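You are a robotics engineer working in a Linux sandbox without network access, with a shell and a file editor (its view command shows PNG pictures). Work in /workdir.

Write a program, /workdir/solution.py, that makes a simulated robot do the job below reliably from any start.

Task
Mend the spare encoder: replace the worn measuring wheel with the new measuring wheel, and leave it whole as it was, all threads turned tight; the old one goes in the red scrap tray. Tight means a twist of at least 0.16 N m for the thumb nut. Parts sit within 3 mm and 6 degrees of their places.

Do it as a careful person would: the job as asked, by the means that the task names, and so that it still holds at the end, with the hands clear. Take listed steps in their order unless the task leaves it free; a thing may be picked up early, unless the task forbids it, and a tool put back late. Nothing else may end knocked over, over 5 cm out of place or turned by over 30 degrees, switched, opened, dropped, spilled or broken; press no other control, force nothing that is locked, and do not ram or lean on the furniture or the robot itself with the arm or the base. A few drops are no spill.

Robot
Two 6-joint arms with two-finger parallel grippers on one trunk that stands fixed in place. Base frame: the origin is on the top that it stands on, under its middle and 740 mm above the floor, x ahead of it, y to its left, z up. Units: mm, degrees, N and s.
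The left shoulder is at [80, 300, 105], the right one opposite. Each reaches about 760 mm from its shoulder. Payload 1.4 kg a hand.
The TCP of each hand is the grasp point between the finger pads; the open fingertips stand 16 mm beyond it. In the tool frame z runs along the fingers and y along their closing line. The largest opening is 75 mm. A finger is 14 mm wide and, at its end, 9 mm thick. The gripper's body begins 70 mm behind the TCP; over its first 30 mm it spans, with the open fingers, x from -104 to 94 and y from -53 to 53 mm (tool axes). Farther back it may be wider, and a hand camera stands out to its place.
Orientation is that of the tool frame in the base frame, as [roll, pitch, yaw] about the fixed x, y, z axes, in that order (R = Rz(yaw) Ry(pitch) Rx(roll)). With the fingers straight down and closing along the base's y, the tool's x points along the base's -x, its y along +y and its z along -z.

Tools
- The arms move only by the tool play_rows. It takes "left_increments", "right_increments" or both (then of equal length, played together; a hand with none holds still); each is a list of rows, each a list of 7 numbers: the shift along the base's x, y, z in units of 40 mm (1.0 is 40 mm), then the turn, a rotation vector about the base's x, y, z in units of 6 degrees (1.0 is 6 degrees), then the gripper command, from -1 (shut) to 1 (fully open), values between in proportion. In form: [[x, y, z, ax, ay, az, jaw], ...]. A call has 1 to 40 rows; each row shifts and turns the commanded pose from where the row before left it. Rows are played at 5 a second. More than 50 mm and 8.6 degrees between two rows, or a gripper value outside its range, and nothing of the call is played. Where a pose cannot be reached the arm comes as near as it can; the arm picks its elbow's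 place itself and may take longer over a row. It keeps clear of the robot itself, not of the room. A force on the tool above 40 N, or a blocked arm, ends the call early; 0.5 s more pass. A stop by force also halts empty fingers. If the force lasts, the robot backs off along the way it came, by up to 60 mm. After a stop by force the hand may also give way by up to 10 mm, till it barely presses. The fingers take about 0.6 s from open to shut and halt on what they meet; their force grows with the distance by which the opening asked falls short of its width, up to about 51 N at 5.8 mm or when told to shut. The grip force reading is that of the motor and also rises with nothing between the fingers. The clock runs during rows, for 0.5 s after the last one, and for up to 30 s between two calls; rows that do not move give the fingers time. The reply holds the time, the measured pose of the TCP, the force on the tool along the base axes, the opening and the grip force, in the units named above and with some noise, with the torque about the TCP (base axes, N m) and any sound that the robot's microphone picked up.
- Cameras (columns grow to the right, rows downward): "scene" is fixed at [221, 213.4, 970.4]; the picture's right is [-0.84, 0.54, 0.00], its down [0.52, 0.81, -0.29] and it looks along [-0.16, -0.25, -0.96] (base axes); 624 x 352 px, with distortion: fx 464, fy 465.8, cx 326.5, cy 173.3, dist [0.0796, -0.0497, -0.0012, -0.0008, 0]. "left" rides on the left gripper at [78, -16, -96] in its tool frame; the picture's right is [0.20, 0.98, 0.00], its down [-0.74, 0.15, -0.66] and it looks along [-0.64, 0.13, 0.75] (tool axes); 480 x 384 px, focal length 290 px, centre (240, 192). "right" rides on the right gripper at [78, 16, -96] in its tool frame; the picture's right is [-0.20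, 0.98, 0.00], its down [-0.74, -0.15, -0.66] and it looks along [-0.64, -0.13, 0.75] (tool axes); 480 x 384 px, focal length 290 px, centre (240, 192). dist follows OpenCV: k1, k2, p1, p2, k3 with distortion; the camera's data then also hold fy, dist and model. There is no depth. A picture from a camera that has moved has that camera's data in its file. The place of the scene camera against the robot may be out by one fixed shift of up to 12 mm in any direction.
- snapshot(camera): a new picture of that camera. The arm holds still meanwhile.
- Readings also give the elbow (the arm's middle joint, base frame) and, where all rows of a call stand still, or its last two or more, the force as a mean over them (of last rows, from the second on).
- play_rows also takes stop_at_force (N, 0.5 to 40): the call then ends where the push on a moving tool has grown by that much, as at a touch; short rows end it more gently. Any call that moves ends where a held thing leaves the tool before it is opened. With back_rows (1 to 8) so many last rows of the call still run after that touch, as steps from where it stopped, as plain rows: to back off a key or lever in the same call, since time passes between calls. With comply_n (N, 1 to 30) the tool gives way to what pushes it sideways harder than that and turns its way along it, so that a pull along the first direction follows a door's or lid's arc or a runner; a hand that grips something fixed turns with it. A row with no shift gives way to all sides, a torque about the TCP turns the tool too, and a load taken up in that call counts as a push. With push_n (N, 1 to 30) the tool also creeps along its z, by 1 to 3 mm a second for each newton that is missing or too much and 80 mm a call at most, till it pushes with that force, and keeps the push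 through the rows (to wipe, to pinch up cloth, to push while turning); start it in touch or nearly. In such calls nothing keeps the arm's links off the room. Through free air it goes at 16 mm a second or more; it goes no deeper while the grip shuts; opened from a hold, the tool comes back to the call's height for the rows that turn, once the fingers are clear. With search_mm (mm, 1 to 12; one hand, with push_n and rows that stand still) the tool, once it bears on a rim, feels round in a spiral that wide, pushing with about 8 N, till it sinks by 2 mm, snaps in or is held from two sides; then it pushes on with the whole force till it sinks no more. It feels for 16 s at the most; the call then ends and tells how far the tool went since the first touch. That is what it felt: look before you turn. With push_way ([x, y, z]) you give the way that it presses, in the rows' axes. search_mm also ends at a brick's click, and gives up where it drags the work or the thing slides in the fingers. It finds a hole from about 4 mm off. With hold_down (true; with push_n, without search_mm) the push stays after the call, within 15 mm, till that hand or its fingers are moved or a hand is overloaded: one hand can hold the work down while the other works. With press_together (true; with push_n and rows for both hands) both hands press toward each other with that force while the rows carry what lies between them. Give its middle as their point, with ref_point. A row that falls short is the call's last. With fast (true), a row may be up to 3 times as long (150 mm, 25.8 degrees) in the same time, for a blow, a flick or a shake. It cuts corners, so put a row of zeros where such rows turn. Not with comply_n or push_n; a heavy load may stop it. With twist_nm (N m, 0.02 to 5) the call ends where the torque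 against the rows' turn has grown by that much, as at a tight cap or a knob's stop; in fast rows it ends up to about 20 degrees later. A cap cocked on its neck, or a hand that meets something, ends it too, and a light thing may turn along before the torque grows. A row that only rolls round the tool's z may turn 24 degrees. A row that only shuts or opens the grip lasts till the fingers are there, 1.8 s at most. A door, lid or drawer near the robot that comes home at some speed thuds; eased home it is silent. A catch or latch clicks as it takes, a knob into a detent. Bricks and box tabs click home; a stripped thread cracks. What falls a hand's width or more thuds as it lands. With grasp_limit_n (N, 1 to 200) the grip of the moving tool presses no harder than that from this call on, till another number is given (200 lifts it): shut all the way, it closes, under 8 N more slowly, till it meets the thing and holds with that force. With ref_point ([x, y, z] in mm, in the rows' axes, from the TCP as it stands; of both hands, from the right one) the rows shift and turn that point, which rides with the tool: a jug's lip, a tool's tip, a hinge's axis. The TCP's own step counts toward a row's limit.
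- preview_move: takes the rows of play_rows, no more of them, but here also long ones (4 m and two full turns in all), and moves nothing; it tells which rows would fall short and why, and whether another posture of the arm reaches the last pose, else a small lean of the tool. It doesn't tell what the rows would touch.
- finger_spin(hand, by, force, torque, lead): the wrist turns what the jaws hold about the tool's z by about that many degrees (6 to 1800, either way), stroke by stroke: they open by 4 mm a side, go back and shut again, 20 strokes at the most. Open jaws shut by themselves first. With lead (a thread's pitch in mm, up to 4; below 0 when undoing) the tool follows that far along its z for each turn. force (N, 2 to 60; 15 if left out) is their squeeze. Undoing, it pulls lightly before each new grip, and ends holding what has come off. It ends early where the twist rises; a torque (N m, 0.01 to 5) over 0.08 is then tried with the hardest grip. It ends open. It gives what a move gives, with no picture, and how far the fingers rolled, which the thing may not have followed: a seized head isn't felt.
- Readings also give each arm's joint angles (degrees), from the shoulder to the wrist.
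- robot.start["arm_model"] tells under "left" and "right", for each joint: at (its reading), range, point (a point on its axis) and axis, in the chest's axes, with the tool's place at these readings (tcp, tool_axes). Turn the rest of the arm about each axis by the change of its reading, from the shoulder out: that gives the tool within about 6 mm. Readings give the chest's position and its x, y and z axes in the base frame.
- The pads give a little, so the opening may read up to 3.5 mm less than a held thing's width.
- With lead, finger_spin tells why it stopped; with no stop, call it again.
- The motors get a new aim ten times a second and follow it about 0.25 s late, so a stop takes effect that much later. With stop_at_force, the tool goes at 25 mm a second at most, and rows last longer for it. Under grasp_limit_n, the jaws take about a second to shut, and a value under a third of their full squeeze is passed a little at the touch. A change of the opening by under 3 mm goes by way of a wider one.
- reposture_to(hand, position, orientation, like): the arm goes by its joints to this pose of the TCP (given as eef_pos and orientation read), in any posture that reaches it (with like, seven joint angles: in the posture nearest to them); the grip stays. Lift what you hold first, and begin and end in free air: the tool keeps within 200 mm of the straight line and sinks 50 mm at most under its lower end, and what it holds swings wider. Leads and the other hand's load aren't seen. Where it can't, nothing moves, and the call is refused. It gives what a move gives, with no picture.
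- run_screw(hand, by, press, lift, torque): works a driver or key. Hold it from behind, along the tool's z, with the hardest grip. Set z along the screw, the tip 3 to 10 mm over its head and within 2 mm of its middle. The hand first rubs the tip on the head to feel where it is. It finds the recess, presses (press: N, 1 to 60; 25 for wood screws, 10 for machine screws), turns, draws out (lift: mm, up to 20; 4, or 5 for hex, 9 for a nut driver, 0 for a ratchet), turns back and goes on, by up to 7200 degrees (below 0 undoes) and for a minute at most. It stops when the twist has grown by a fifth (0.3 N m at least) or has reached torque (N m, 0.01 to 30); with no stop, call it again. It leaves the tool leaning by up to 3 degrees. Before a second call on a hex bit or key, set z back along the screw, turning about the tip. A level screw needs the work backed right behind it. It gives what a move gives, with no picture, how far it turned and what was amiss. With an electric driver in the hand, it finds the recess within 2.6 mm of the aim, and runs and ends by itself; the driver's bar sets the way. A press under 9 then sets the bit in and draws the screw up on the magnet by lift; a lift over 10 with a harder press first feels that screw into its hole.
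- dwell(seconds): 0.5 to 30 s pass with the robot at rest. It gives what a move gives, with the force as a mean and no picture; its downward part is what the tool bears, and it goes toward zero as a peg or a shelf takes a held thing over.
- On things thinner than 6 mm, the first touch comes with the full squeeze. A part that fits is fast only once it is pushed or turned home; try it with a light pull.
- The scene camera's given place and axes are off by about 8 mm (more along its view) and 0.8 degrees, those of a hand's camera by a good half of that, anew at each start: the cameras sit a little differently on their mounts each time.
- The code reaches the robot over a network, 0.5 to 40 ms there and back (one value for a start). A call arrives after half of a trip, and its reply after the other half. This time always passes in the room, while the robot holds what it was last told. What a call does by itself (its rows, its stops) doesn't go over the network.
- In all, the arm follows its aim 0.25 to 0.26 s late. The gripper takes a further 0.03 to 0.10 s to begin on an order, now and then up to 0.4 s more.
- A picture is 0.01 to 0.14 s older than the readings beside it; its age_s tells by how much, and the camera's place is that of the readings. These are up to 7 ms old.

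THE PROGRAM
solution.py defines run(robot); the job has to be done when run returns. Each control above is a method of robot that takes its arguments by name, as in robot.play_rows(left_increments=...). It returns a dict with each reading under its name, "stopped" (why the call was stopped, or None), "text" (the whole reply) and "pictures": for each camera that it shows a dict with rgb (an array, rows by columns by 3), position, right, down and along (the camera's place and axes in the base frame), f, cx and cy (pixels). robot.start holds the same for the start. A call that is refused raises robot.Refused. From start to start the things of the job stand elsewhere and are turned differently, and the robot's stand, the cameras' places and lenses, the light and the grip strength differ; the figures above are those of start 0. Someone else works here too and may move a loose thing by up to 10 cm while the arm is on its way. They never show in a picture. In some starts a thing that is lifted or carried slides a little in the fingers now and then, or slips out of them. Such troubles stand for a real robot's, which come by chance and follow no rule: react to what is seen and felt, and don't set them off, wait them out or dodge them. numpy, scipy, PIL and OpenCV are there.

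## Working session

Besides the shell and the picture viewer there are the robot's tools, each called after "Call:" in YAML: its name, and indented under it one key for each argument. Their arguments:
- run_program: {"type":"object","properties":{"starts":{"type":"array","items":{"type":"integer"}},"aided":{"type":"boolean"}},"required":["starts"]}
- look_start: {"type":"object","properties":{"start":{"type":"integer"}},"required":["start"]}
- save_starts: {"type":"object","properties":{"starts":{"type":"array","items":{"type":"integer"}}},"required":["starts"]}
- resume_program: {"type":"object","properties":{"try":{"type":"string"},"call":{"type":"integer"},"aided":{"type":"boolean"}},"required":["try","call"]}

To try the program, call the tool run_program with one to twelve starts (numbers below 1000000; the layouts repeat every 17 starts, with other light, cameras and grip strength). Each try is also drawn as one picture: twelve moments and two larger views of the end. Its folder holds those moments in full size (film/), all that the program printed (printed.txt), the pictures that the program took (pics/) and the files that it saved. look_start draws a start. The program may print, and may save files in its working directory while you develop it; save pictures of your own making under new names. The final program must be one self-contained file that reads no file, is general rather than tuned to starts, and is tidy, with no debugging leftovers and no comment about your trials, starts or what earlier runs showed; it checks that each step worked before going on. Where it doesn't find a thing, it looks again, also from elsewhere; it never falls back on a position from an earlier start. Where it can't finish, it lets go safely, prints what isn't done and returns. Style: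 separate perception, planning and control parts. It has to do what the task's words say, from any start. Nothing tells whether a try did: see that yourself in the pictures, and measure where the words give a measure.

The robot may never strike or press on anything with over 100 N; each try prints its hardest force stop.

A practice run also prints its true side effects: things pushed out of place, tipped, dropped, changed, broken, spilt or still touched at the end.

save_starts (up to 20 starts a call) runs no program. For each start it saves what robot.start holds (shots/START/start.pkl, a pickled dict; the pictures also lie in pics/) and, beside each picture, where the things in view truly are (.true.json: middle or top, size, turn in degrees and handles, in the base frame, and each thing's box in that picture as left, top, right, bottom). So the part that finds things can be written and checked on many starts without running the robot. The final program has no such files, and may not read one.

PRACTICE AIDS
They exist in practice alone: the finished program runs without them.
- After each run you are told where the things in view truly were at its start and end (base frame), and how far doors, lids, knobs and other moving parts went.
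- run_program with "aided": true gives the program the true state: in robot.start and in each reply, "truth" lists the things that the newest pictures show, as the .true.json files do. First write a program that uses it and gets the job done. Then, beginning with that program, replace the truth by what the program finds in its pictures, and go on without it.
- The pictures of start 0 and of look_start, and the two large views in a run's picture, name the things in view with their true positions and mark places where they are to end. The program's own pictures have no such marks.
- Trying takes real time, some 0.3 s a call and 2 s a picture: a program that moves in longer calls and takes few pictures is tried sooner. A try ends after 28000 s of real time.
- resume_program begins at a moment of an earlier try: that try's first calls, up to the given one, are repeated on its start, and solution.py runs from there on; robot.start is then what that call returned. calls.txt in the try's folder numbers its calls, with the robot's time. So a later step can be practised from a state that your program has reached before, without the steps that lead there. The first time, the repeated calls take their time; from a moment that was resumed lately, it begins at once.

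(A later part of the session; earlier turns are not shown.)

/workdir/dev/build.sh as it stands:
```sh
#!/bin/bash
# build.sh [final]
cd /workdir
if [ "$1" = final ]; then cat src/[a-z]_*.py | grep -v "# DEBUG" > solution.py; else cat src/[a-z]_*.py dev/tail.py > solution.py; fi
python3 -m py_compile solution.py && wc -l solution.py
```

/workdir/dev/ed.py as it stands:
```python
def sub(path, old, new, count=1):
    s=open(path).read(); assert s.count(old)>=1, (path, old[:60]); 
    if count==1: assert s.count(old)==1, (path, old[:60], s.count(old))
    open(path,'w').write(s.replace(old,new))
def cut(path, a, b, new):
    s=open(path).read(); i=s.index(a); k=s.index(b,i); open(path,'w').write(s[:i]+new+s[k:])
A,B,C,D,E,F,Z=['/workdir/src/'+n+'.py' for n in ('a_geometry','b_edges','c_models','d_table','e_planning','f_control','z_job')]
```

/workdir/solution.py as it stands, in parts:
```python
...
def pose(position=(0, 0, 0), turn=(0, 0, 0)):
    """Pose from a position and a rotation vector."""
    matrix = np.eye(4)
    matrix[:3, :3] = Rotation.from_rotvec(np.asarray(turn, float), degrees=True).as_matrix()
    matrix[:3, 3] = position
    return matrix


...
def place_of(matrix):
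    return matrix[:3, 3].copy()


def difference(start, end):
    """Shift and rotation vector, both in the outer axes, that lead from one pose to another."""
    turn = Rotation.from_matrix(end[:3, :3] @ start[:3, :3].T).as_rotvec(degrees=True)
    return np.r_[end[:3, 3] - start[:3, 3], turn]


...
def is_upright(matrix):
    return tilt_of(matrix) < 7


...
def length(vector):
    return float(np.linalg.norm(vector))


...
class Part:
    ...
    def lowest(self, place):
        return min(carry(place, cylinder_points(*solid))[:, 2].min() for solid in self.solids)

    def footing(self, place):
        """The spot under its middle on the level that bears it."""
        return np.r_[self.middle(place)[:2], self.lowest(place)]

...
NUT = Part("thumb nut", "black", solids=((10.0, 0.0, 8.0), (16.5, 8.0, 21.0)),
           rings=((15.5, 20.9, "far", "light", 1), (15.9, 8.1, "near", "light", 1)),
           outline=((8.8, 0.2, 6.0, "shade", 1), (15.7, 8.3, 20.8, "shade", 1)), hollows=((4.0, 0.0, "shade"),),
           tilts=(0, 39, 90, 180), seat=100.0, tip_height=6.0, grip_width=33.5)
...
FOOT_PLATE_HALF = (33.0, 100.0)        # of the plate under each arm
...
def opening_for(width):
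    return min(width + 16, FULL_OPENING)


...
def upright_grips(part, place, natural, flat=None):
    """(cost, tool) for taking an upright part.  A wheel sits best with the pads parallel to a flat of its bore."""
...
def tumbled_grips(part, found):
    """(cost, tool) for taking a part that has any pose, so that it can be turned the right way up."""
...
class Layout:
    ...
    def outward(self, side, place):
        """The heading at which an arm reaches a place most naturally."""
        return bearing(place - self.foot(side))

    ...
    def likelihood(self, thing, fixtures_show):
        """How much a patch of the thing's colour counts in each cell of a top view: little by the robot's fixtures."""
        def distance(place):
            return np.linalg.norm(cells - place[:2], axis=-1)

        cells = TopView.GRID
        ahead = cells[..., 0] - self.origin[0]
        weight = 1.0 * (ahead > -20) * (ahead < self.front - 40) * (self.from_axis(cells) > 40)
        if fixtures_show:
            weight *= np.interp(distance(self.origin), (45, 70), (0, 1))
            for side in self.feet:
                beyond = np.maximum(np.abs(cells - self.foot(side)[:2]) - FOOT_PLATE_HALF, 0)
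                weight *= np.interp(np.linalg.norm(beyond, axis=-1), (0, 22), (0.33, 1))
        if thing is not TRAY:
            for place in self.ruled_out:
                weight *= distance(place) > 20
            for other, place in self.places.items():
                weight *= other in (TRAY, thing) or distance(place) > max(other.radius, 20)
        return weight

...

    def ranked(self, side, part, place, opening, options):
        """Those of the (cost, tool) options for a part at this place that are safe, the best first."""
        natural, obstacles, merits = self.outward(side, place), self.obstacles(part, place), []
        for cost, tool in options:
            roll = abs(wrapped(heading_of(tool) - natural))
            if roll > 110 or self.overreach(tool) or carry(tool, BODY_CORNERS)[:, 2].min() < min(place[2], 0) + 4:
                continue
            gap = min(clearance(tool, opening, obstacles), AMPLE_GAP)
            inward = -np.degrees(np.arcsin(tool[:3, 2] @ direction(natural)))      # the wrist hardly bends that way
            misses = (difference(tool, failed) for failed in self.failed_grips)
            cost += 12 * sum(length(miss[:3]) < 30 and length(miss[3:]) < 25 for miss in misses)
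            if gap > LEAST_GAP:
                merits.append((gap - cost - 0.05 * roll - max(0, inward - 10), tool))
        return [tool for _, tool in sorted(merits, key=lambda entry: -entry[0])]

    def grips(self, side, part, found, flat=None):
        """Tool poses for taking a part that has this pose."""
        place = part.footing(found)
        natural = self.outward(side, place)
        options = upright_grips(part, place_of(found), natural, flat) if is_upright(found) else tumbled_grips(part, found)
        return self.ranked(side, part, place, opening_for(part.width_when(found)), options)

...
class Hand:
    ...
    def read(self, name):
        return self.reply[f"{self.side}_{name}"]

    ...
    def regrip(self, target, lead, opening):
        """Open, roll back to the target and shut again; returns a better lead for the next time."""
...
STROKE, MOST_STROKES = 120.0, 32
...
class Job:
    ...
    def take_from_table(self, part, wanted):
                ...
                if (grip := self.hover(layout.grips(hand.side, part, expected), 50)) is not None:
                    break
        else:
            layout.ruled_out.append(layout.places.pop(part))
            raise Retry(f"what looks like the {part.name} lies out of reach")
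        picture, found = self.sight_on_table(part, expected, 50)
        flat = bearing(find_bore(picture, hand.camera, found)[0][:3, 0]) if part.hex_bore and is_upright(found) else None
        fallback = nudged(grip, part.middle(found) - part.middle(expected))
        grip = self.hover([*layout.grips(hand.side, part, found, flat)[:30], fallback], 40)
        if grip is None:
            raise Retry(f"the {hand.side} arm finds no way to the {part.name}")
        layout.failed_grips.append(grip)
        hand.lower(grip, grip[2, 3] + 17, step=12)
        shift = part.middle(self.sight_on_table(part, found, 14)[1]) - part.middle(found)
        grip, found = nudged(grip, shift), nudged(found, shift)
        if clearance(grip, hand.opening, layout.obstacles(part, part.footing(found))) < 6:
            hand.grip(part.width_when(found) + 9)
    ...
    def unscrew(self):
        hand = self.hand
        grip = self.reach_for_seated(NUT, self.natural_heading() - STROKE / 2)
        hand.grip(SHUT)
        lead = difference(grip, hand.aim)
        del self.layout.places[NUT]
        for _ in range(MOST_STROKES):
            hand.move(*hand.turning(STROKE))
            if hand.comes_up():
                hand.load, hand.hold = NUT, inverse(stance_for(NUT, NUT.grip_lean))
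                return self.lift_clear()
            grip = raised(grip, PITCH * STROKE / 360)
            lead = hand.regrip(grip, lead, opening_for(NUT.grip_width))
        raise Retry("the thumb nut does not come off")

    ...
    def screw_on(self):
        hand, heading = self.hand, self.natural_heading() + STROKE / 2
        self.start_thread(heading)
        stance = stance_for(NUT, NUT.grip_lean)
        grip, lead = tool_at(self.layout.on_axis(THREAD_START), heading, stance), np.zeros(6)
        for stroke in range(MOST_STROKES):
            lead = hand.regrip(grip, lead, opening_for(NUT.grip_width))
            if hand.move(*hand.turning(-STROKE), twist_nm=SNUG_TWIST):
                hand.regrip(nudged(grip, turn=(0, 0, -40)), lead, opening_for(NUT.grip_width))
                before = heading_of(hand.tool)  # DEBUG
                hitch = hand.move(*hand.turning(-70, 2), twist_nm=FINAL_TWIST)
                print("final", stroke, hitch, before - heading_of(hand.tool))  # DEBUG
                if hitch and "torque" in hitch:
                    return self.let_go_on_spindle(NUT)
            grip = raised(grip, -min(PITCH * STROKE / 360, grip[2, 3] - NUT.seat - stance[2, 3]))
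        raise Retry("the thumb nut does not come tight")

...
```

```bash
cd /workdir; cat src/c_models.py src/d_table.py
```

```text
# =====================================================================================
# Perception: the shapes of the fingers, the encoder and its parts
# =====================================================================================

@dataclass(frozen=True)
class Part:
    """A turned part.  Its frame lies in the middle of its underside."""
    name: str
    colour: str
    solids: tuple           # upright cylinders: radius, foot, top
    rings: tuple            # circles that show sharply from above: radius, height, side, channel, sign
    outline: tuple          # cylinders whose outlines show from any side: radius, foot, top, channel, sign
    hollows: tuple          # dark circles on its ends: radius, height, channel
    tilts: tuple            # at which it can rest on a flat top
    seat: float             # height of its underside on the encoder
    tip_height: float       # of the fingertips above its underside, in the usual grip
    grip_width: float
    grip_lean: float = 0.0  # leaning fingers let the arm reach higher
    hex_bore: bool = False
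    either_way_up: bool = False

    @property
    def radius(self):
        return max(solid[0] for solid in self.solids)

    @property
    def height(self):
        return self.solids[-1][2]

    @property
    def tipping_angle(self):
        """The tilt from which it still falls back on its underside."""
        return float(np.degrees(np.arctan2(self.solids[0][0], self.height / 2)))

    def width_when(self, place):
        """A part that is more on its side than upright is gripped where it is widest."""
        return self.grip_width if tilt_of(place) < 45 else 2 * self.radius

    def middle(self, place):
        return carry(place, (0, 0, self.height / 2))

    def lowest(self, place):
        return min(carry(place, cylinder_points(*solid))[:, 2].min() for solid in self.solids)

    def footing(self, place):
        """The spot under its middle on the level that bears it."""
        return np.r_[self.middle(place)[:2], self.lowest(place)]

    def settled(self, found):
        """A measured pose, made exactly level if the part seems to lie on one of its ends."""
        if is_upright(found):
            return pose(place_of(found))
        return self.set_on(self.footing(found), pose(turn=(180, 0, 0))) if tilt_of(found) > 165 else found

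    def set_on(self, place, attitude):
        """The pose, turned like this one, in which the part rests on a place."""
        return nudged(attitude, place - self.footing(attitude))


@dataclass(frozen=True)
class Tray:
    name: str = "scrap tray"
    colour: str = "red"
    radius: float = 62.0
    height: float = 28.0
    floor: float = 4.0


TRAY = Tray()
NEW_WHEEL = Part("new wheel", "steel", solids=((31.5, 0.0, 12.0), (12.0, 12.0, 24.0)),
                 rings=((26.4, 11.9, "all", "light", 1), (30.4, 9.6, "near", "light", -1), (31.4, 4.8, "near", "light", 1)),
                 outline=((29.8, 0.2, 11.8, "light", 0), (11.8, 13.2, 23.7, "light", 0)),
                 hollows=((26.4, 11.9, "light"), (6.3, 24.0, "light"), (6.3, 0.0, "light")), tilts=(0, 90, 180),
                 seat=66.0, tip_height=13.1, grip_width=24.0, grip_lean=8.0, hex_bore=True)
WORN_WHEEL = replace(NEW_WHEEL, name="worn wheel", colour="dull", rings=NEW_WHEEL.rings[:1], either_way_up=True)
WASHER = Part("washer", "brass", solids=((15.0, 0.0, 10.0),),
              rings=((14.55, 9.2, "far", "gold", -1), (14.55, 0.7, "near", "gold", -1)),
              outline=((14.1, 0.3, 9.7, "gold", -1),), hollows=((4.3, 0.0, "light"), (4.3, 10.0, "light")),
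              tilts=(0, 90), seat=90.0, tip_height=1.3, grip_width=29.0, either_way_up=True)
NUT = Part("thumb nut", "black", solids=((10.0, 0.0, 8.0), (16.5, 8.0, 21.0)),
           rings=((15.5, 20.9, "far", "light", 1), (15.9, 8.1, "near", "light", 1)),
           outline=((8.8, 0.2, 6.0, "shade", 1), (15.7, 8.3, 20.8, "shade", 1)), hollows=((4.0, 0.0, "shade"),),
           tilts=(0, 39, 90, 180), seat=100.0, tip_height=6.0, grip_width=33.5)
BORE_APOTHEM = 6.0

FOOT_PLATE_HALF = (33.0, 100.0)        # of the plate under each arm
FOOT_SOLIDS = ((42.0, 0.0, 150.0),)
TRUNK_SOLIDS = ((42.0, 0.0, 40.0), (34.0, 40.0, 100.0), (22.0, 100.0, 200.0), (22.0, 200.0, 400.0))
PLATE_HALF, PLATE_TOP = (47.6, 59.6), 10.0
PLATE_SCREWS = [(38.1 * i, 50.1 * k) for i in (-1, 1) for k in (-1, 1)]
ENCODER_SOLIDS = ((37.0, 10.0, 22.0), (29.0, 22.0, 57.0), (10.0, 57.0, 66.0), (7.0, 66.0, 89.0), (4.0, 89.0, 110.0))
SHAFT_TOP, STUD_TOP = 89.0, 110.0
THREAD_START, PITCH = 107.0, 1.25      # where the nut's underside stands once it has taken the thread

# A finger's outline as its camera sees it, in tool axes, y counted outwards from its pad.
FINGER_OUTLINE = np.array([[-57.3, 2.7, -44.7], [-7.6, -0.37, 12.06], [5.2, 0.22, 15.83],
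                           [6.7, 2.58, 15.14], [6.75, 7.46, -12.42], [6.9, 20.3, -43.4]])
FINGER_REACH, PAD_MIDDLE = 16.0, 10.0


def designed_mount(side):
    """The hand camera's pose in the tool frame, as designed."""
    k = 1 if side == "left" else -1
    return pose_from_axes((78.25, -16.2 * k, -96.0), (0.2032 * k, 0.9791, 0.001),
                          (-0.7385, 0.153 * k, -0.6566), (-0.643, 0.1335 * k, 0.7543))


def finger_outlines(opening):
    return [FINGER_OUTLINE * [1, side, 1] + [0, side * opening / 2, 0] for side in (-1, 1)]


def finger_model(opening):
    edges = []
    for side, corners in zip((-1, 1), finger_outlines(opening)):
        outwards = [(0, -side, 0), (0, -side, 0), (0, 0, 1), (0, side, 0), (0, side, 0)]
        edges += [line_edge(corners[k], corners[k + 1], outwards[k], count, "light", 1, 0.3 if k == 2 else 0.15)
                  for k, count in enumerate((14, 5, 3, 7, 10))]
    return lambda eye: edges


def bore_edges():
    corners = direction(np.arange(-30.0, 331, 60)) * BORE_APOTHEM / np.cos(np.pi / 6) + [0, 0, NEW_WHEEL.height]
    return [line_edge(corners[k], corners[k + 1], direction(60.0 * k), 5, "light", 1, 0.2) for k in range(6)]


def unhidden(edges, eye, solids):
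    return [edge.only(~behind_cylinders(edge.points, eye, solids)) for edge in edges]


def encoder_solids(stack):
    """The cylinders of the encoder and of the (part, height) pairs on its spindle."""
    return [*ENCODER_SOLIDS, *((radius, foot + height, top + height)
                               for part, height in stack for radius, foot, top in part.solids)]


def part_model(part, others=()):
    return lambda eye: unhidden([ring_edge(eye, *ring) for ring in part.rings], eye, [*part.solids, *others])


def outline_model(part):
    """A part as it shows from any side."""
    def model(eye):
        edges = [edge for cylinder in part.outline for edge in outline_edges(eye, *cylinder)]
        edges += [ring_edge(eye, radius, height, "all", channel, 1, int(1.5 * radius) + 10)
                  for radius, height, channel in part.hollows
                  if (eye[2] - height) * (1 if height else -1) > 0.25 * length(eye)]
        return unhidden(edges, eye, part.solids)
    return model


def encoder_model(stack):
    """The encoder with these (part, height) pairs on its spindle."""
    def model(eye):
        edges = [ring_edge(eye, 36.8, 21.9, "far", "blue", 1), ring_edge(eye, 36.5, 10.5, "near", "blue", 1)]
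        for axis, sign in ((0, 1), (0, -1), (1, 1), (1, -1)):
            outward, along = np.eye(3)[axis] * sign, np.eye(3)[1 - axis] * PLATE_HALF[1 - axis]
            middle = outward * PLATE_HALF[axis] + [0, 0, 2.9 if eye[axis] * sign > PLATE_HALF[axis] else 8.4]
            edges.append(line_edge(middle - along, middle + along, outward, 24, "blue", -1, 0.05))
        edges += [ring_edge(eye, 4.75, 12.6, "all", "blue", 1, 8, screw) for screw in PLATE_SCREWS]
        if stack:
            wheel, height = stack[0]
            edges += [ring_edge(eye, radius, level + height, *kind) for radius, level, *kind in wheel.rings[:2]]
        else:
            edges.append(ring_edge(eye, 10.2, 65.5, "near", "light", -1, 32))
        return unhidden(edges, eye, encoder_solids(stack))
    return model


def cover_fingers(picture, mount, opening):
    for corners in finger_outlines(opening):
        root = corners[[0, 5]] + [0, 0, -25]
        picture.cover(carry(inverse(mount), corners[:5]))
        picture.cover(carry(inverse(mount), np.vstack([corners[[0, 4, 5]], root])))
    picture.covered[int(0.83 * picture.size[1]):] = True


def cover_solids(picture, camera, place, solids):
    for solid in solids:
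        picture.cover(carry(inverse(camera) @ place, cylinder_points(*solid)))


def find_mount(picture, side, opening):
    """The hand camera's true pose in the tool frame, from where it sees the open fingers."""
    camera, model = designed_mount(side), finger_model(opening)
    picture.covered[int(0.83 * picture.size[1]):] = True
    fits = []
    for depth in (-10, 0, 10):
        start = swing_onto_edges(picture, camera, model, pose(camera[:3, 2] * depth), 24)
        fits.append(fit_model(picture, camera, model, start, (5, 3, 5, 0.35, 0.35, 0.35), (12, 8, 5, 3, 2, 1.5),
                              np.eye(4), place_of(camera)))
    best = best_of(fits)
    return Fit(inverse(best.pose) @ camera, best.share, best.support)


def best_of(fits):
    return max(fits, key=lambda fit: fit.support)


def find_encoder(picture, camera, expected, stack):
    """Fit the encoder near where it is expected or, failing that, in a ring of places round there."""
    model = encoder_model(stack)

    def near(place, span):
        def fit(start, reaches):
            return fit_model(picture, camera, model, start, (12, 12, 12, 3, 3, 4), reaches, place, place_of(camera))

        coarse = best_of(fit(start, (14, 10, 6, 4, 2.5, 1.5, 1.5))
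                         for start in (place, swing_onto_edges(picture, camera, model, place, span)))
        # The wheel's rings are easily taken for one another, which tilts the fit.
        starts = [place] + [nudged(coarse.pose, turn=tilt * camera[:3, 0]) for tilt in (-2, 2)]
        return best_of([coarse] + [fit(start, (3, 2, 1.5, 1.5)) for start in starts])

    fit = near(expected, 60)
    if fit.share > 0.8:
        return fit
    return best_of([fit] + [near(nudged(expected, 27 * direction(angle)), 30) for angle in np.arange(0.0, 360, 45)])


def find_part(picture, camera, part, expected, doubt, span):
    """Fit a part's rings, starting within span pixels of where it is expected."""
    model = part_model(part)
    starts = [expected, swing_onto_edges(picture, camera, model, expected, span, 1.5)]
    return best_of(fit_model(picture, camera, model, start, (*doubt, 0.01), (6, 4, 3, 2, 1.5), expected)
                   for start in starts)


def find_outline(picture, camera, part, expected, span, turn_doubt=4):
    """Fit a part's outline near where it is expected; the support counts clear edges less the missing ones."""
    model, eye, middle = outline_model(part), place_of(camera), part.middle(expected)
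    sight = part.middle(swing_onto_edges(picture, camera, model, expected, span, 2.0)) - eye
    seen_at = eye + sight * (middle[2] - eye[2]) / sight[2]
    start = nudged(expected, seen_at - middle)
    found = fit_model(picture, camera, model, start, (12, 12, 9, *[turn_doubt] * 3), (8, 5, 3, 2), start, seen_at).pose
    clearness = agreement(picture, camera, model, found, 1.2, 0.3)
    return Fit(found, clearness.sum() / max(len(clearness), 1), (clearness - 0.3).sum())


def find_lying(views, part, place):
    """Pose of a part that lies any way up near a place, or None; the (picture, camera) views are taken in turn."""
    def oddness(found):
        """Parts mostly lie on the flat, in one of their resting attitudes."""
        unsteady = min(abs(tilt_of(found) - tilt) for tilt in part.tilts)
        return np.interp(unsteady, (6, 14), (0, 4)) + np.interp(part.lowest(found) - place[2], (-20, -8, 6, 30), (8, 0, 0, 4))

    turns = [(0, 0, 0), (0, 180, 0)] + [tilt * direction(angle) for tilt in (35, 65, 90, 120, 150)
                                        for angle in np.arange(0.0, 360, 30 if tilt == 90 else 45)]
    guesses = [(0.0, part.set_on(place, pose(turn=turn))) for turn in turns]
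    for count, view in enumerate(views):
        fits = [(score, find_outline(*view, part, found, *((24, 4) if count else (44, 15)))) for score, found in guesses]
        guesses = sorted(((score + fit.support - oddness(fit.pose), fit.pose) for score, fit in fits),
                         key=lambda guess: -guess[0])[:12]
        print("lying", part.name, [(round(s), round(tilt_of(f)), round(bearing(f[:3, 2]))) for s, f in guesses[:7]], part.footing(guesses[0][1]), [round(f.share, 2) for _, f in fits if f.pose is guesses[0][1]])  # DEBUG
        if guesses[0][0] < 7 * (count + 1):
            return None
    found = guesses[0][1]
    same_both_ways = len(part.solids) == 1
    return found @ pose((0, 0, part.height), (180, 0, 0)) if same_both_ways and tilt_of(found) > 90 else found


def find_held(picture, mount, part, hold):
    """A part's pose in the tool frame; it may have slid or swung between the pads."""
    def fit(swing, span):
        expected = nudged(hold, turn=(0, swing, 0), pivot=(0, 0, PAD_MIDDLE))
        model = part_model(part)
        return best_of(fit_model(picture, mount, model, start, (3, 0.7, 2, 1.5, 5, 0.01), (6, 4, 3, 2, 1.5), expected,
                                 (0, 0, PAD_MIDDLE))
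                       for start in (expected, swing_onto_edges(picture, mount, model, expected, span, 1.5)))

    steady = fit(0, 16)
    return steady if steady.share > 0.8 else best_of([steady] + [fit(swing, 24) for swing in (-40, -26, -13, 13, 26, 40)])


def find_on_spindle(picture, camera, encoder, part):
    """The height at which a part sits on the encoder's spindle, or None."""
    heights = np.arange(part.seat, STUD_TOP + 1, 3.0)
    fit = best_of(fit_model(picture, camera, part_model(part, [(4.0, 0.0, STUD_TOP - height)]), raised(encoder, height),
                            (0.5, 0.5, 3, 0.5, 0.5, 0.01), (4, 2.5, 1.5)) for height in heights)
    print("spindle", part.name, difference(raised(encoder, part.seat), fit.pose), round(fit.share, 2), fit.support)  # DEBUG
    return max(fit.pose[2, 3], part.seat) if fit.share > 0.55 else None


def find_bore(picture, camera, place):
    """A wheel's pose turned so that its x points at a flat of the bore, and how clearly that shows."""
    def model(eye):
        return bore_edges()

    def contrast(fit):
        return agreement(picture, camera, model, fit.pose, 0.4, 0.5).sum()

    fits = [fit_model(picture, camera, model, place @ pose(turn=(0, 0, angle)), (0.7, 0.7, 0.7, 0.01, 0.01, 15),
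                      (3, 2, 1.5, 1.2)) for angle in (-20, 0, 20)]
    best = max(fits, key=contrast)
    return nudged(place, turn=(0, 0, difference(place, best.pose)[5])), contrast(best)
# =====================================================================================
# Perception: searching the table top by colour, with any camera
# =====================================================================================

class TopView:
    """A picture redrawn as a map of a level plane, its colours taken relative to the table's."""
    CELL = 2.0
    GRID = np.stack(np.meshgrid(np.arange(-90, 500, CELL), np.arange(-420, 420, CELL), indexing="ij"), -1)

    def __init__(self, picture, camera, height):
        points = carry(inverse(camera), np.dstack([self.GRID, np.full(self.GRID.shape[:2], height)]))
        pixels = picture.project(points).astype(np.float32)
        steep = np.linalg.norm(self.GRID - camera[:2, 3], axis=-1) < 1.7 * (camera[2, 3] - height)
        self.known = picture.shows(pixels) & (points[..., 2] > 0) & steep
        rgb = cv2.remap(picture.rgb, pixels[..., 0], pixels[..., 1], cv2.INTER_LINEAR) + 8
        middle = self.known & (np.abs(self.GRID - (170, 0)) < (200, 330)).all(-1)
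        samples = rgb[middle] if middle.any() else rgb.reshape(-1, 3)
        table = np.median(samples[samples.sum(1) >= np.median(samples.sum(1))], 0)
        self.tints, self.fixtures_show = np.log(rgb / table), picture.backdrop is None
        if not self.fixtures_show:
            self._wipe_fixtures(TopView(picture.backdrop, camera, height))
        red, green, blue = self.tints.transpose(2, 0, 1)
        self.light, self.redness, self.blueness, self.goldness = np.exp(green), red - green, blue - red, green - blue

    def _wipe_fixtures(self, earlier):
        """Give the table's colour to all that an earlier view shows alike."""
        alike = np.abs(cv2.blur(self.tints - earlier.tints, (3, 3))).max(-1) < 0.15
        self.tints[alike & earlier.known & ~earlier.table_coloured(0.8, 0.03)] = 0

    def likeness(self, colour):
        """For each cell, from 0 to 1, how well it has this colour."""
        def between(values, low, high):
            return np.clip((values - low) / (high - low), 0, 1)

        plain = between(self.redness, 0.4, 0.2) * between(self.blueness, 0.45, 0.3) * between(self.goldness, 0.6, 0.3)
        lit = between(self.light, 0.3, 0.45)
        return {"red": between(self.redness, 0.4, 0.7),
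                "blue": between(self.blueness, 0.25, 0.45) * between(self.redness, -0.08, -0.2),
                "brass": between(self.goldness, 0.25, 0.55) * between(self.redness, 0.7, 0.45),
                "black": between(self.light, 0.6, 0.4) * plain,
                "steel": between(self.blueness, 0.03, 0.11) * plain * lit,
                "dull": between(self.light, 0.9, 0.7) * plain * between(self.light, 0.15, 0.3)}[colour]

    def table_coloured(self, least_light, tint):
        return self.known & (self.light > least_light) & (np.abs(self.blueness) < tint) & (np.abs(self.redness) < tint + 0.02)

    def room(self):
        """For each cell, how far the table round it is seen to be bare."""
        bare = cv2.medianBlur(np.pad(self.table_coloured(0.6, 0.08).astype(np.uint8), 3), 5)
        return cv2.distanceTransform(bare, cv2.DIST_L2, 5)[3:-3, 3:-3] * self.CELL

    def _mean(self, values, window):
        """Mean over the known cells of a window round each cell, and the share of it that is known."""
        window = window.astype(np.float32) / window.sum()
        total, known = (cv2.filter2D((layer * self.known).astype(np.float32), -1, window,
                                     borderType=cv2.BORDER_CONSTANT) for layer in (values, 1.0))
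        return total / np.maximum(known, 0.05), known

    def _offsets(self, reach):
        cells = np.arange(-int(reach / self.CELL), int(reach / self.CELL) + 1) * self.CELL
        return np.stack(np.meshgrid(cells, cells, indexing="ij"), -1)

    def _patch_score(self, likeness, patch, border):
        inside, seen = self._mean(likeness, patch)
        return (inside - 1.5 * self._mean(likeness, border)[0]) * np.clip(seen / 0.6, 0, 1)

    def _peak(self, score, radius):
        peak = self.GRID[np.unravel_index(score.argmax(), score.shape)]
        top = (score > 0.95 * score.max()) & (np.linalg.norm(self.GRID - peak, axis=-1) < radius)
        return np.r_[self.GRID[top].mean(0), 0.0]

    def spot(self, thing, weight):
        """The place that looks most like this thing lying on the table, or None."""
        spread = np.linalg.norm(self._offsets(1.5 * thing.radius + 8), axis=-1)
        border = (spread > 1.25 * thing.radius + 2) & (spread < 1.5 * thing.radius + 8)
        score = self._patch_score(self.likeness(thing.colour), spread < 0.9 * thing.radius, border) * weight
        if thing is not TRAY:
            ground = self.table_coloured(0.35, 0.08) | (self.likeness("red") + self.likeness("blue") > 0.5)
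            score *= np.clip((np.prod(self._mean(ground, border), axis=0) - 0.15) / 0.2, 0, 1)
        self.best = float(score.max())  # DEBUG
        return self._peak(score, thing.radius) if score.max() > (0.35 if self.fixtures_show else 0.2) else None

    def robot_place(self, feet):
        """Where the base frame lies on this map, judged by the grey inner ends of the arms' foot plates."""
        offsets, total = self._offsets(50), 0.0
        for foot in feet:
            inward = -np.sign(foot[1])
            beyond = np.maximum(np.abs(offsets[..., 0]) - FOOT_PLATE_HALF[0], inward * offsets[..., 1])
            near_end = inward * offsets[..., 1] > -24
            score = self._patch_score(self.likeness("dull"), near_end & (beyond < 0) & (beyond > -10),
                                      near_end & (beyond > 0) & (beyond < 10))
            end = (foot[:2] + (0, inward * FOOT_PLATE_HALF[1]) + self._offsets(40) - self.GRID[0, 0]) / self.CELL
            total = total + map_coordinates(score.clip(0), np.moveaxis(end, -1, 0), order=1)
        print("robot", round(total.max(), 2))  # DEBUG
        return np.r_[self._offsets(40)[total > 0.95 * total.max()].mean(0), 0.0] if total.max() > 0.5 else np.zeros(3)

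    def plate(self):
        """Pose of the encoder's blue plate, or None."""
        offsets, blue, scores = self._offsets(100), self.likeness("blue"), {}
        for angle in range(-90, 90, 2):
            beyond = (np.abs(offsets @ pose(turn=(0, 0, angle))[:2, :2]) - PLATE_HALF).max(-1)
            patch = (beyond < 0) & (np.linalg.norm(offsets, axis=-1) > 45)
            scores[angle] = self._patch_score(blue, patch, (beyond > 0) & (beyond < 12))
        angle = max(scores, key=lambda angle: scores[angle].max())
        return pose(self._peak(scores[angle], 10), (0, 0, angle)) if scores[angle].max() > 0.35 else None
```

```bash
cd /workdir; cat src/f_control.py; cat dev/inject.py; cat dev/dbg.sh
```

```text
# =====================================================================================
# Control: one hand, moved in the true frame
# =====================================================================================

ROW_SHIFT, ROW_TURN, MOST_ROWS = 40.0, 6.0, 40
MOST_LEAD = np.array([10, 10, 20, 4, 4, 4])
TOUCH_LEAD = 6.0            # the arm presses with about 1 N for each mm by which the command leads
SHOULDER_HEIGHT = 105.0
BACKLASH = 10.0             # lead that friction may swallow where the way reverses


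def between(start, end, shift_step, turn_step):
    """Evenly spaced poses after start, up to end."""
    change = difference(start, end)
    count = max(1, int(np.ceil(max(length(change[:3]) / shift_step, length(change[3:]) / turn_step))))
    return [nudged(start, change[:3] * k / count, change[3:] * k / count) for k in range(1, count + 1)]


class Hand:
    """An arm with its gripper and camera."""

    def __init__(self, robot, side):
        self.robot, self.side, self.reply = robot, side, robot.start
        self.foot = np.array(robot.start["arm_model"][side]["point"][0], float) * [1, 1, 0]
        self.rest = self.command = self.reading
        self.asked_opening = FULL_OPENING
        self.mount = designed_mount(side)
        self.error, self.error_bearing = np.zeros(6), 0.0       # how far the tool truly lies from its reading
        self.lag = None                                         # how far it trails the command on its way down
        self.droop = 8.0                                        # and on its way up
        self.trail = []                                         # the routes by which it came from its rest
        self.load, self.hold = None, None                       # the part held, and its pose in the tool frame

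    def read(self, name):
        return self.reply[f"{self.side}_{name}"]

    @property
    def reading(self):
        turn = Rotation.from_euler("xyz", self.read("orientation"), degrees=True).as_rotvec(degrees=True)
        return pose(self.read("eef_pos"), turn)

    @property
    def opening(self):
        return self.read("grip_width")

    @property
    def tool(self):
        return self._corrected(self.reading, 1)

    @property
    def height(self):
        return self.tool[2, 3]

    @property
    def camera(self):
        return self.tool @ self.mount

    @property
    def aim(self):
        """The commanded pose in the true frame."""
        return self._corrected(self.command, 1)

    @property
    def carried(self):
        """The pose of the part held."""
        return self.tool @ self.hold

    @property
    def hang(self):
        """How far the fingertips or their load reach below the TCP."""
        return max(FINGER_REACH, self.height - self.load.lowest(self.carried) if self.load else 0)

    def _corrected(self, tool, sign):
        """The error added or taken off; its tilt swings round with the arm."""
        read_place = place_of(tool) - (self.error[:3] if sign < 0 else 0)
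        swing = pose(turn=(0, 0, bearing(read_place - self.foot) - self.error_bearing))
        return nudged(tool, sign * self.error[:3], sign * carry(swing, self.error[3:]))

    def learn(self, true_tool):
        self.error = difference(self.reading, true_tool)
        self.error_bearing = bearing(place_of(self.reading) - self.foot)

    def look(self, with_fingers=False):
        picture = Picture(self.robot.snapshot(camera=self.side)["pictures"][self.side])
        if not with_fingers:
            cover_fingers(picture, self.mount, self.opening)
        return picture

    def _rows(self, steps):
        rows, last = [], self.command
        for target, opening in steps:
            command = self._corrected(target, -1)
            change = difference(last, command) / ([ROW_SHIFT] * 3 + [ROW_TURN] * 3)
            rows.append([*change.round(6).tolist(), float(np.clip(2 * opening / FULL_OPENING - 1, -1, 1))])
            last = command
        return {f"{self.side}_increments": rows}, last

    def play(self, steps, **options):
        """Play (true pose, opening) rows; returns why the call was cut short, or None."""
        for first in range(0, len(steps), MOST_ROWS):
            batch = steps[first:first + MOST_ROWS]
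            rows, self.command = self._rows(batch)
            self.asked_opening = batch[-1][1]
            self.reply = self.robot.play_rows(**rows, **options)
            hitch = self.reply["stopped"] or ("out of reach" if "out of reach" in self.reply["text"] else None)
            if hitch:
                self.command = self.reading
            if self.load and self.opening < self.load.grip_width - 9:
                part, self.load = self.load, None
                raise Retry(f"the {part.name} slipped out of the fingers")
            if hitch:
                return hitch
        return None

    def _steps(self, targets, speed, opening=None):
        steps, last = [], self.aim
        for target in targets:
            steps += between(last, target, speed / 5, 8.0)
            last = target
        return [(step, self.asked_opening if opening is None else opening) for step in steps]

    def preview(self, *targets):
        """What the robot says about passing through these poses."""
        rows, _ = self._rows([(target, self.asked_opening) for target in targets])
        return self.robot.preview_move(**rows)["text"]

    def move(self, *targets, speed=120.0, **options):
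        return self.play(self._steps(targets, speed), **options)

    def travel(self, route):
        self.lag = None
        self.trail.append(route)
        return self.move(*route, speed=150)

    def grip(self, opening, **options):
        return self.play([(self.aim, opening)] * 2, **options)

    def grasp(self, part, place):
        """Shut on a part that has this pose."""
        self.grip(SHUT)
        if not -6 < self.opening - part.width_when(place) < 2.5:
            self.grip(opening_for(max(part.width_when(place), self.opening)))
            raise Retry(f"the fingers missed the {part.name}")
        self.load, self.hold = part, inverse(self.tool) @ place
        self.hold[1, 3] = 0.0

    def release(self):
        self.relax()
        self.load = None
        self.grip(opening_for(self.opening + 2))

    def _steer(self, target, shift, gain):
        """Move the command by a shift and by a share of what the tool misses the target by."""
        lead = difference(target, self.aim) + gain * difference(self.tool, target)
        lead = np.clip(lead, -MOST_LEAD, MOST_LEAD)
        lead[2] = self.aim[2, 3] + shift - target[2, 3]
        return self.move(nudged(target, lead[:3], lead[3:]))

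    def settle(self, target, within=0.8, degrees=0.8, tries=5):
        """Lead the command on until friction has let the tool come to the target."""
        for _ in range(tries):
            miss = difference(self.tool, target)
            if length(miss[:2]) < within and abs(miss[2]) < 2 * within and length(miss[3:]) < degrees:
                return
            self._steer(target, 0.8 * miss[2], 0.8)

    def lower(self, line, height, step=4.0, gain=0.7):
        """Go down to a height along the vertical through a pose; tells whether something stopped the tool."""
        moving = False
        if self.lag is None:
            self.lag = self.height - self.aim[2, 3] + BACKLASH
        while self.height > height + 0.5:
            if self.surplus > TOUCH_LEAD:
                return True
            before, drop = self.height, min(step, self.height - height)
            drop = drop if moving else max(drop, 2.0)
            if self._steer(line, -drop, gain if self.surplus < 2 else 0):
                return True
            moving = before - self.height > 0.7 * drop
            if moving:
                self.lag = self.height - self.aim[2, 3]
        return False

    @property
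    def surplus(self):
        """How much farther the command has gone down than the tool has followed it."""
        return self.height - self.aim[2, 3] - (self.lag or 0)

    def relax(self):
        """Take the command back so far that the tool bears on nothing."""
        if self.surplus > 0:
            self.move(raised(self.aim, self.surplus + 1))

    def ease_off(self):
        """Lift the tool just clear of what it bears on, since fingers that scrape the table jolt the arm."""
        if self.surplus > 1.5:
            clear = self.height + 1.2
            self.relax()
            for _ in range(8):
                if self.height > clear:
                    break
                self.move(raised(self.aim, 1.5))

    def rise(self, height, speed=50.0):
        """Go straight up to at least this height; tells whether the tool got there."""
        self.lag = None
        while self.height < height and self.aim[2, 3] - self.height < 20:
            goal = max(height + self.droop, self.aim[2, 3] + height - self.height) + 1
            if self.move(raised(self.aim, goal - self.aim[2, 3]), speed=speed):
                break
        return self.height > height - 3

    def wiggle(self, shift, roll, tilt):
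        """Circle, roll and rock the load while it bears on something, to let it find its way."""
        centre, pivot = self.aim, place_of(self.aim @ self.hold)
        poses = [nudged(centre, size * shift * direction(60.0 * k),
                        size * tilt * direction(-45.0 * k) + [0, 0, size * roll * np.sin(k * np.pi / 6)], pivot)
                 for k, size in enumerate(np.interp(np.arange(25), (0, 3, 20, 24), (0, 1, 1, 0)))]
        self.play([(step, self.asked_opening) for step in poses])

    def roll_till_it_sinks(self):
        """Turn a hexagonal bore that bears on its shaft until the two match."""
        start = self.height
        for _ in range(16):
            self.move(*self.turning(4))
            if start - self.height > 2:
                return

    def turning(self, angle, rate=8.0):
        """Poses that turn the command about the upright axis of what is held, following the thread."""
        centre = place_of(self.aim) + (place_of(self.carried) - place_of(self.tool) if self.load else 0)
        count = int(np.ceil(abs(angle) / rate))
        return [nudged(self.aim, (0, 0, PITCH * turn / 360), (0, 0, turn), centre)
                for turn in np.linspace(0, angle, count + 1)[1:]]

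    def regrip(self, target, lead, opening):
        """Open, roll back to the target and shut again; returns a better lead for the next time."""
        self.load = None
        self.play([(self.aim, opening)] + self._steps([nudged(target, lead[:3], lead[3:])], 120, opening))
        lead = np.clip(lead + 0.6 * difference(self.tool, target), -MOST_LEAD, MOST_LEAD)
        self.settle(target, 2.0, 2.5, tries=2)
        self.grip(SHUT)
        return lead

    def comes_up(self):
        """Pull lightly on what is held; tells whether it followed."""
        start, before = self.aim, self.height
        self.move(raised(start, 14), speed=25)
        print("rise", round(self.height - before, 1))  # DEBUG
        if self.height - before > 4:
            return True
        self.move(start)
        return False

    def outlines(self):
        """Point sets whose hulls hold the gripper and the arm's links."""
        cube, ball = np.array(list(product((-1, 1), repeat=3))), cylinder_points(1, -0.7, 0.7)
        shoulder, elbow = (np.add(joint, self.error[:3]) for joint in (self.foot + [0, 0, SHOULDER_HEIGHT], self.read("elbow")))
        wrist = carry(self.tool, (-45, 0, -240))
        return [carry(self.tool, cube * (140, 75, 130) + (10, 0, -110)),
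                np.vstack([shoulder + 45 * ball, elbow + 60 * ball]), np.vstack([elbow + 60 * ball, wrist + 60 * ball])]

# practice drops: the fingers are opened on the way
import random as _random
_travel = Hand.travel; _plan = {}
def _dropping_travel(self, route):
    if not _plan:
        _random.seed(int(self.robot.start['pictures']['scene']['rgb'].sum()))
        _plan['x'] = 0
        for p in _random.sample([NUT, WASHER, WORN_WHEEL, NEW_WHEEL, NUT], N_DROPS): _plan[p] = [_random.choice((0, 0, 1)), _random.random() < TILTED]
        print('Plan', {getattr(p, 'name', p): v for p, v in _plan.items()})
    if self.load in _plan and length(place_of(route[-1]) - place_of(self.tool)) > 60:
        _plan[self.load][0] -= 1
        if _plan[self.load][0] == -1:
            self.lag = None; steps = self._steps(route, 150); k = _random.randint(1, len(steps) - 1)
            if _plan[self.load][1]:
                k = max(range(len(steps)), key=lambda i: -abs(length(place_of(steps[i][0])[:2] - (150, 30)) - 90))
                self.play(steps[:k + 1]); h = bearing(place_of(self.tool) - self.foot)
                self.move(tool_pose(place_of(self.tool) * [1, 1, 0] + [0, 0, 150], h, 20), tool_pose(place_of(self.tool) * [1, 1, 0] + [0, 0, 150], h, _random.uniform(45, 90)))
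                part, self.load = self.load, None; self.grip(75); self.robot.dwell(seconds=2)
                self.move(tool_pose(place_of(self.tool), h, 15)); self.load = part; print('Drop tilted', part.name); self.grip(SHUT)
            else:
                part, self.load = self.load, None; print('Drop', part.name, place_of(steps[k][0]))
                self.play(steps[:k] + [(s, self.opening + 14) for s, _ in steps[k:k + 2]]); self.robot.dwell(seconds=1); self.load = part; self.grip(SHUT)
    return _travel(self, route)
Hand.travel = _dropping_travel
#!/bin/bash
# dbg.sh RUN [from-pattern] : debug lines with the number of the call before them
awk '/^[0-9]/{n=$1} /^##/{print n, substr($0,4,200)}' /workdir/runs/$1/trace.txt | grep -v "rise \|mount\|^[0-9]* fix"
```

```bash
cd /workdir; rm -rf src_v5; cp -r src src_v5; cat > /tmp/e1.py <<'EOF'
exec(open('/workdir/dev/ed.py').read())
sub(E, '''        if fixtures_show:
            weight *= np.interp(distance(self.origin), (45, 70), (0, 1)) * np.interp(offsets[..., 0], (-45, -20), (0.5, 1))
            for side in self.feet:
                beyond = np.maximum(np.abs(cells - self.foot(side)[:2]) - FOOT_PLATE_HALF, 0)
                weight *= np.interp(np.linalg.norm(beyond, axis=-1), (0, 22), (0.33, 1))
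''', '''        if fixtures_show:
            weight *= np.interp(distance(self.origin), (45, 70), (0, 1)) * np.interp(offsets[..., 0], (-45, -20), (0.5, 1))
        for foot in map(self.foot, self.feet):
            beyond = np.linalg.norm(np.maximum(np.abs(cells - foot[:2]) - FOOT_PLATE_HALF, 0), axis=-1)
            weight *= np.interp(beyond, (0, 22), (0.33 if fixtures_show else 0.5, 1)) * (distance(foot) > 55)
''')
sub(C, '''        return np.interp(unsteady, (6, 14), (0, 4)) + np.interp(part.lowest(found) - place[2], (-20, -8, 6, 30), (8, 0, 0, 4))
''', '''        above = part.lowest(found) - place[2]
        return np.interp(unsteady, (6, 14), (0, 4)) + np.interp(above, (-30, -20, -8, 6, 30), (40, 8, 0, 0, 4))
''')
sub(E, '''    def ranked(self, side, part, place, opening, options):''', '''    def ranked(self, side, part, place, opening, options):''')
sub(E, '''    def grips(self, side, part, found, flat=None):
        """Tool poses for taking a part that has this pose."""
        place = part.footing(found)
        natural = self.outward(side, place)
        options = upright_grips(part, place_of(found), natural, flat) if is_upright(found) else tumbled_grips(part, found)
''', '''    def grips(self, side, part, found, flat=None, like=None):
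        """Tool poses for taking a part that has this pose; those turned like the given one are preferred."""
        place = part.footing(found)
        natural = self.outward(side, place)
        options = upright_grips(part, place_of(found), natural, flat) if is_upright(found) else tumbled_grips(part, found)
        if like is not None:
            options = ((cost + 0.15 * max(0, length(difference(like, tool)[3:]) - 35), tool) for cost, tool in options)
''')
sub(Z, 'layout.grips(hand.side, part, found, flat)[:30]', 'layout.grips(hand.side, part, found, flat, grip)[:30]')
sub(Z, '        for stroke in range(MOST_STROKES):\n            lead = hand.regrip(grip, lead, opening_for(NUT.grip_width))\n            if hand.move', '        for _ in range(MOST_STROKES):\n            lead = hand.regrip(grip, lead, opening_for(NUT.grip_width))\n            if hand.move')
sub(Z, 'print("final", stroke, hitch', 'print("final", _, hitch')
EOF
python3 /tmp/e1.py && dev/build.sh final && python3 -m pyflakes solution.py; grep -n "print(" solution.py; awk 'length>125' solution.py | wc -l
```

```text
1825 solution.py
1794:                print(f"Setback: {reason}.")
1809:                print(f"The {self.hand.side} hand could not be cleared: {reason}.")
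1822:        print(f"Stopped: {reason}.  Not done:", "; ".join(f"{verb} the {part.name}" for verb, _, part in steps))
1825:        print("Done: the new wheel is on, the thumb nut is tight and the worn wheel is in the tray.")
2
python3.13: No module named pyflakes
```

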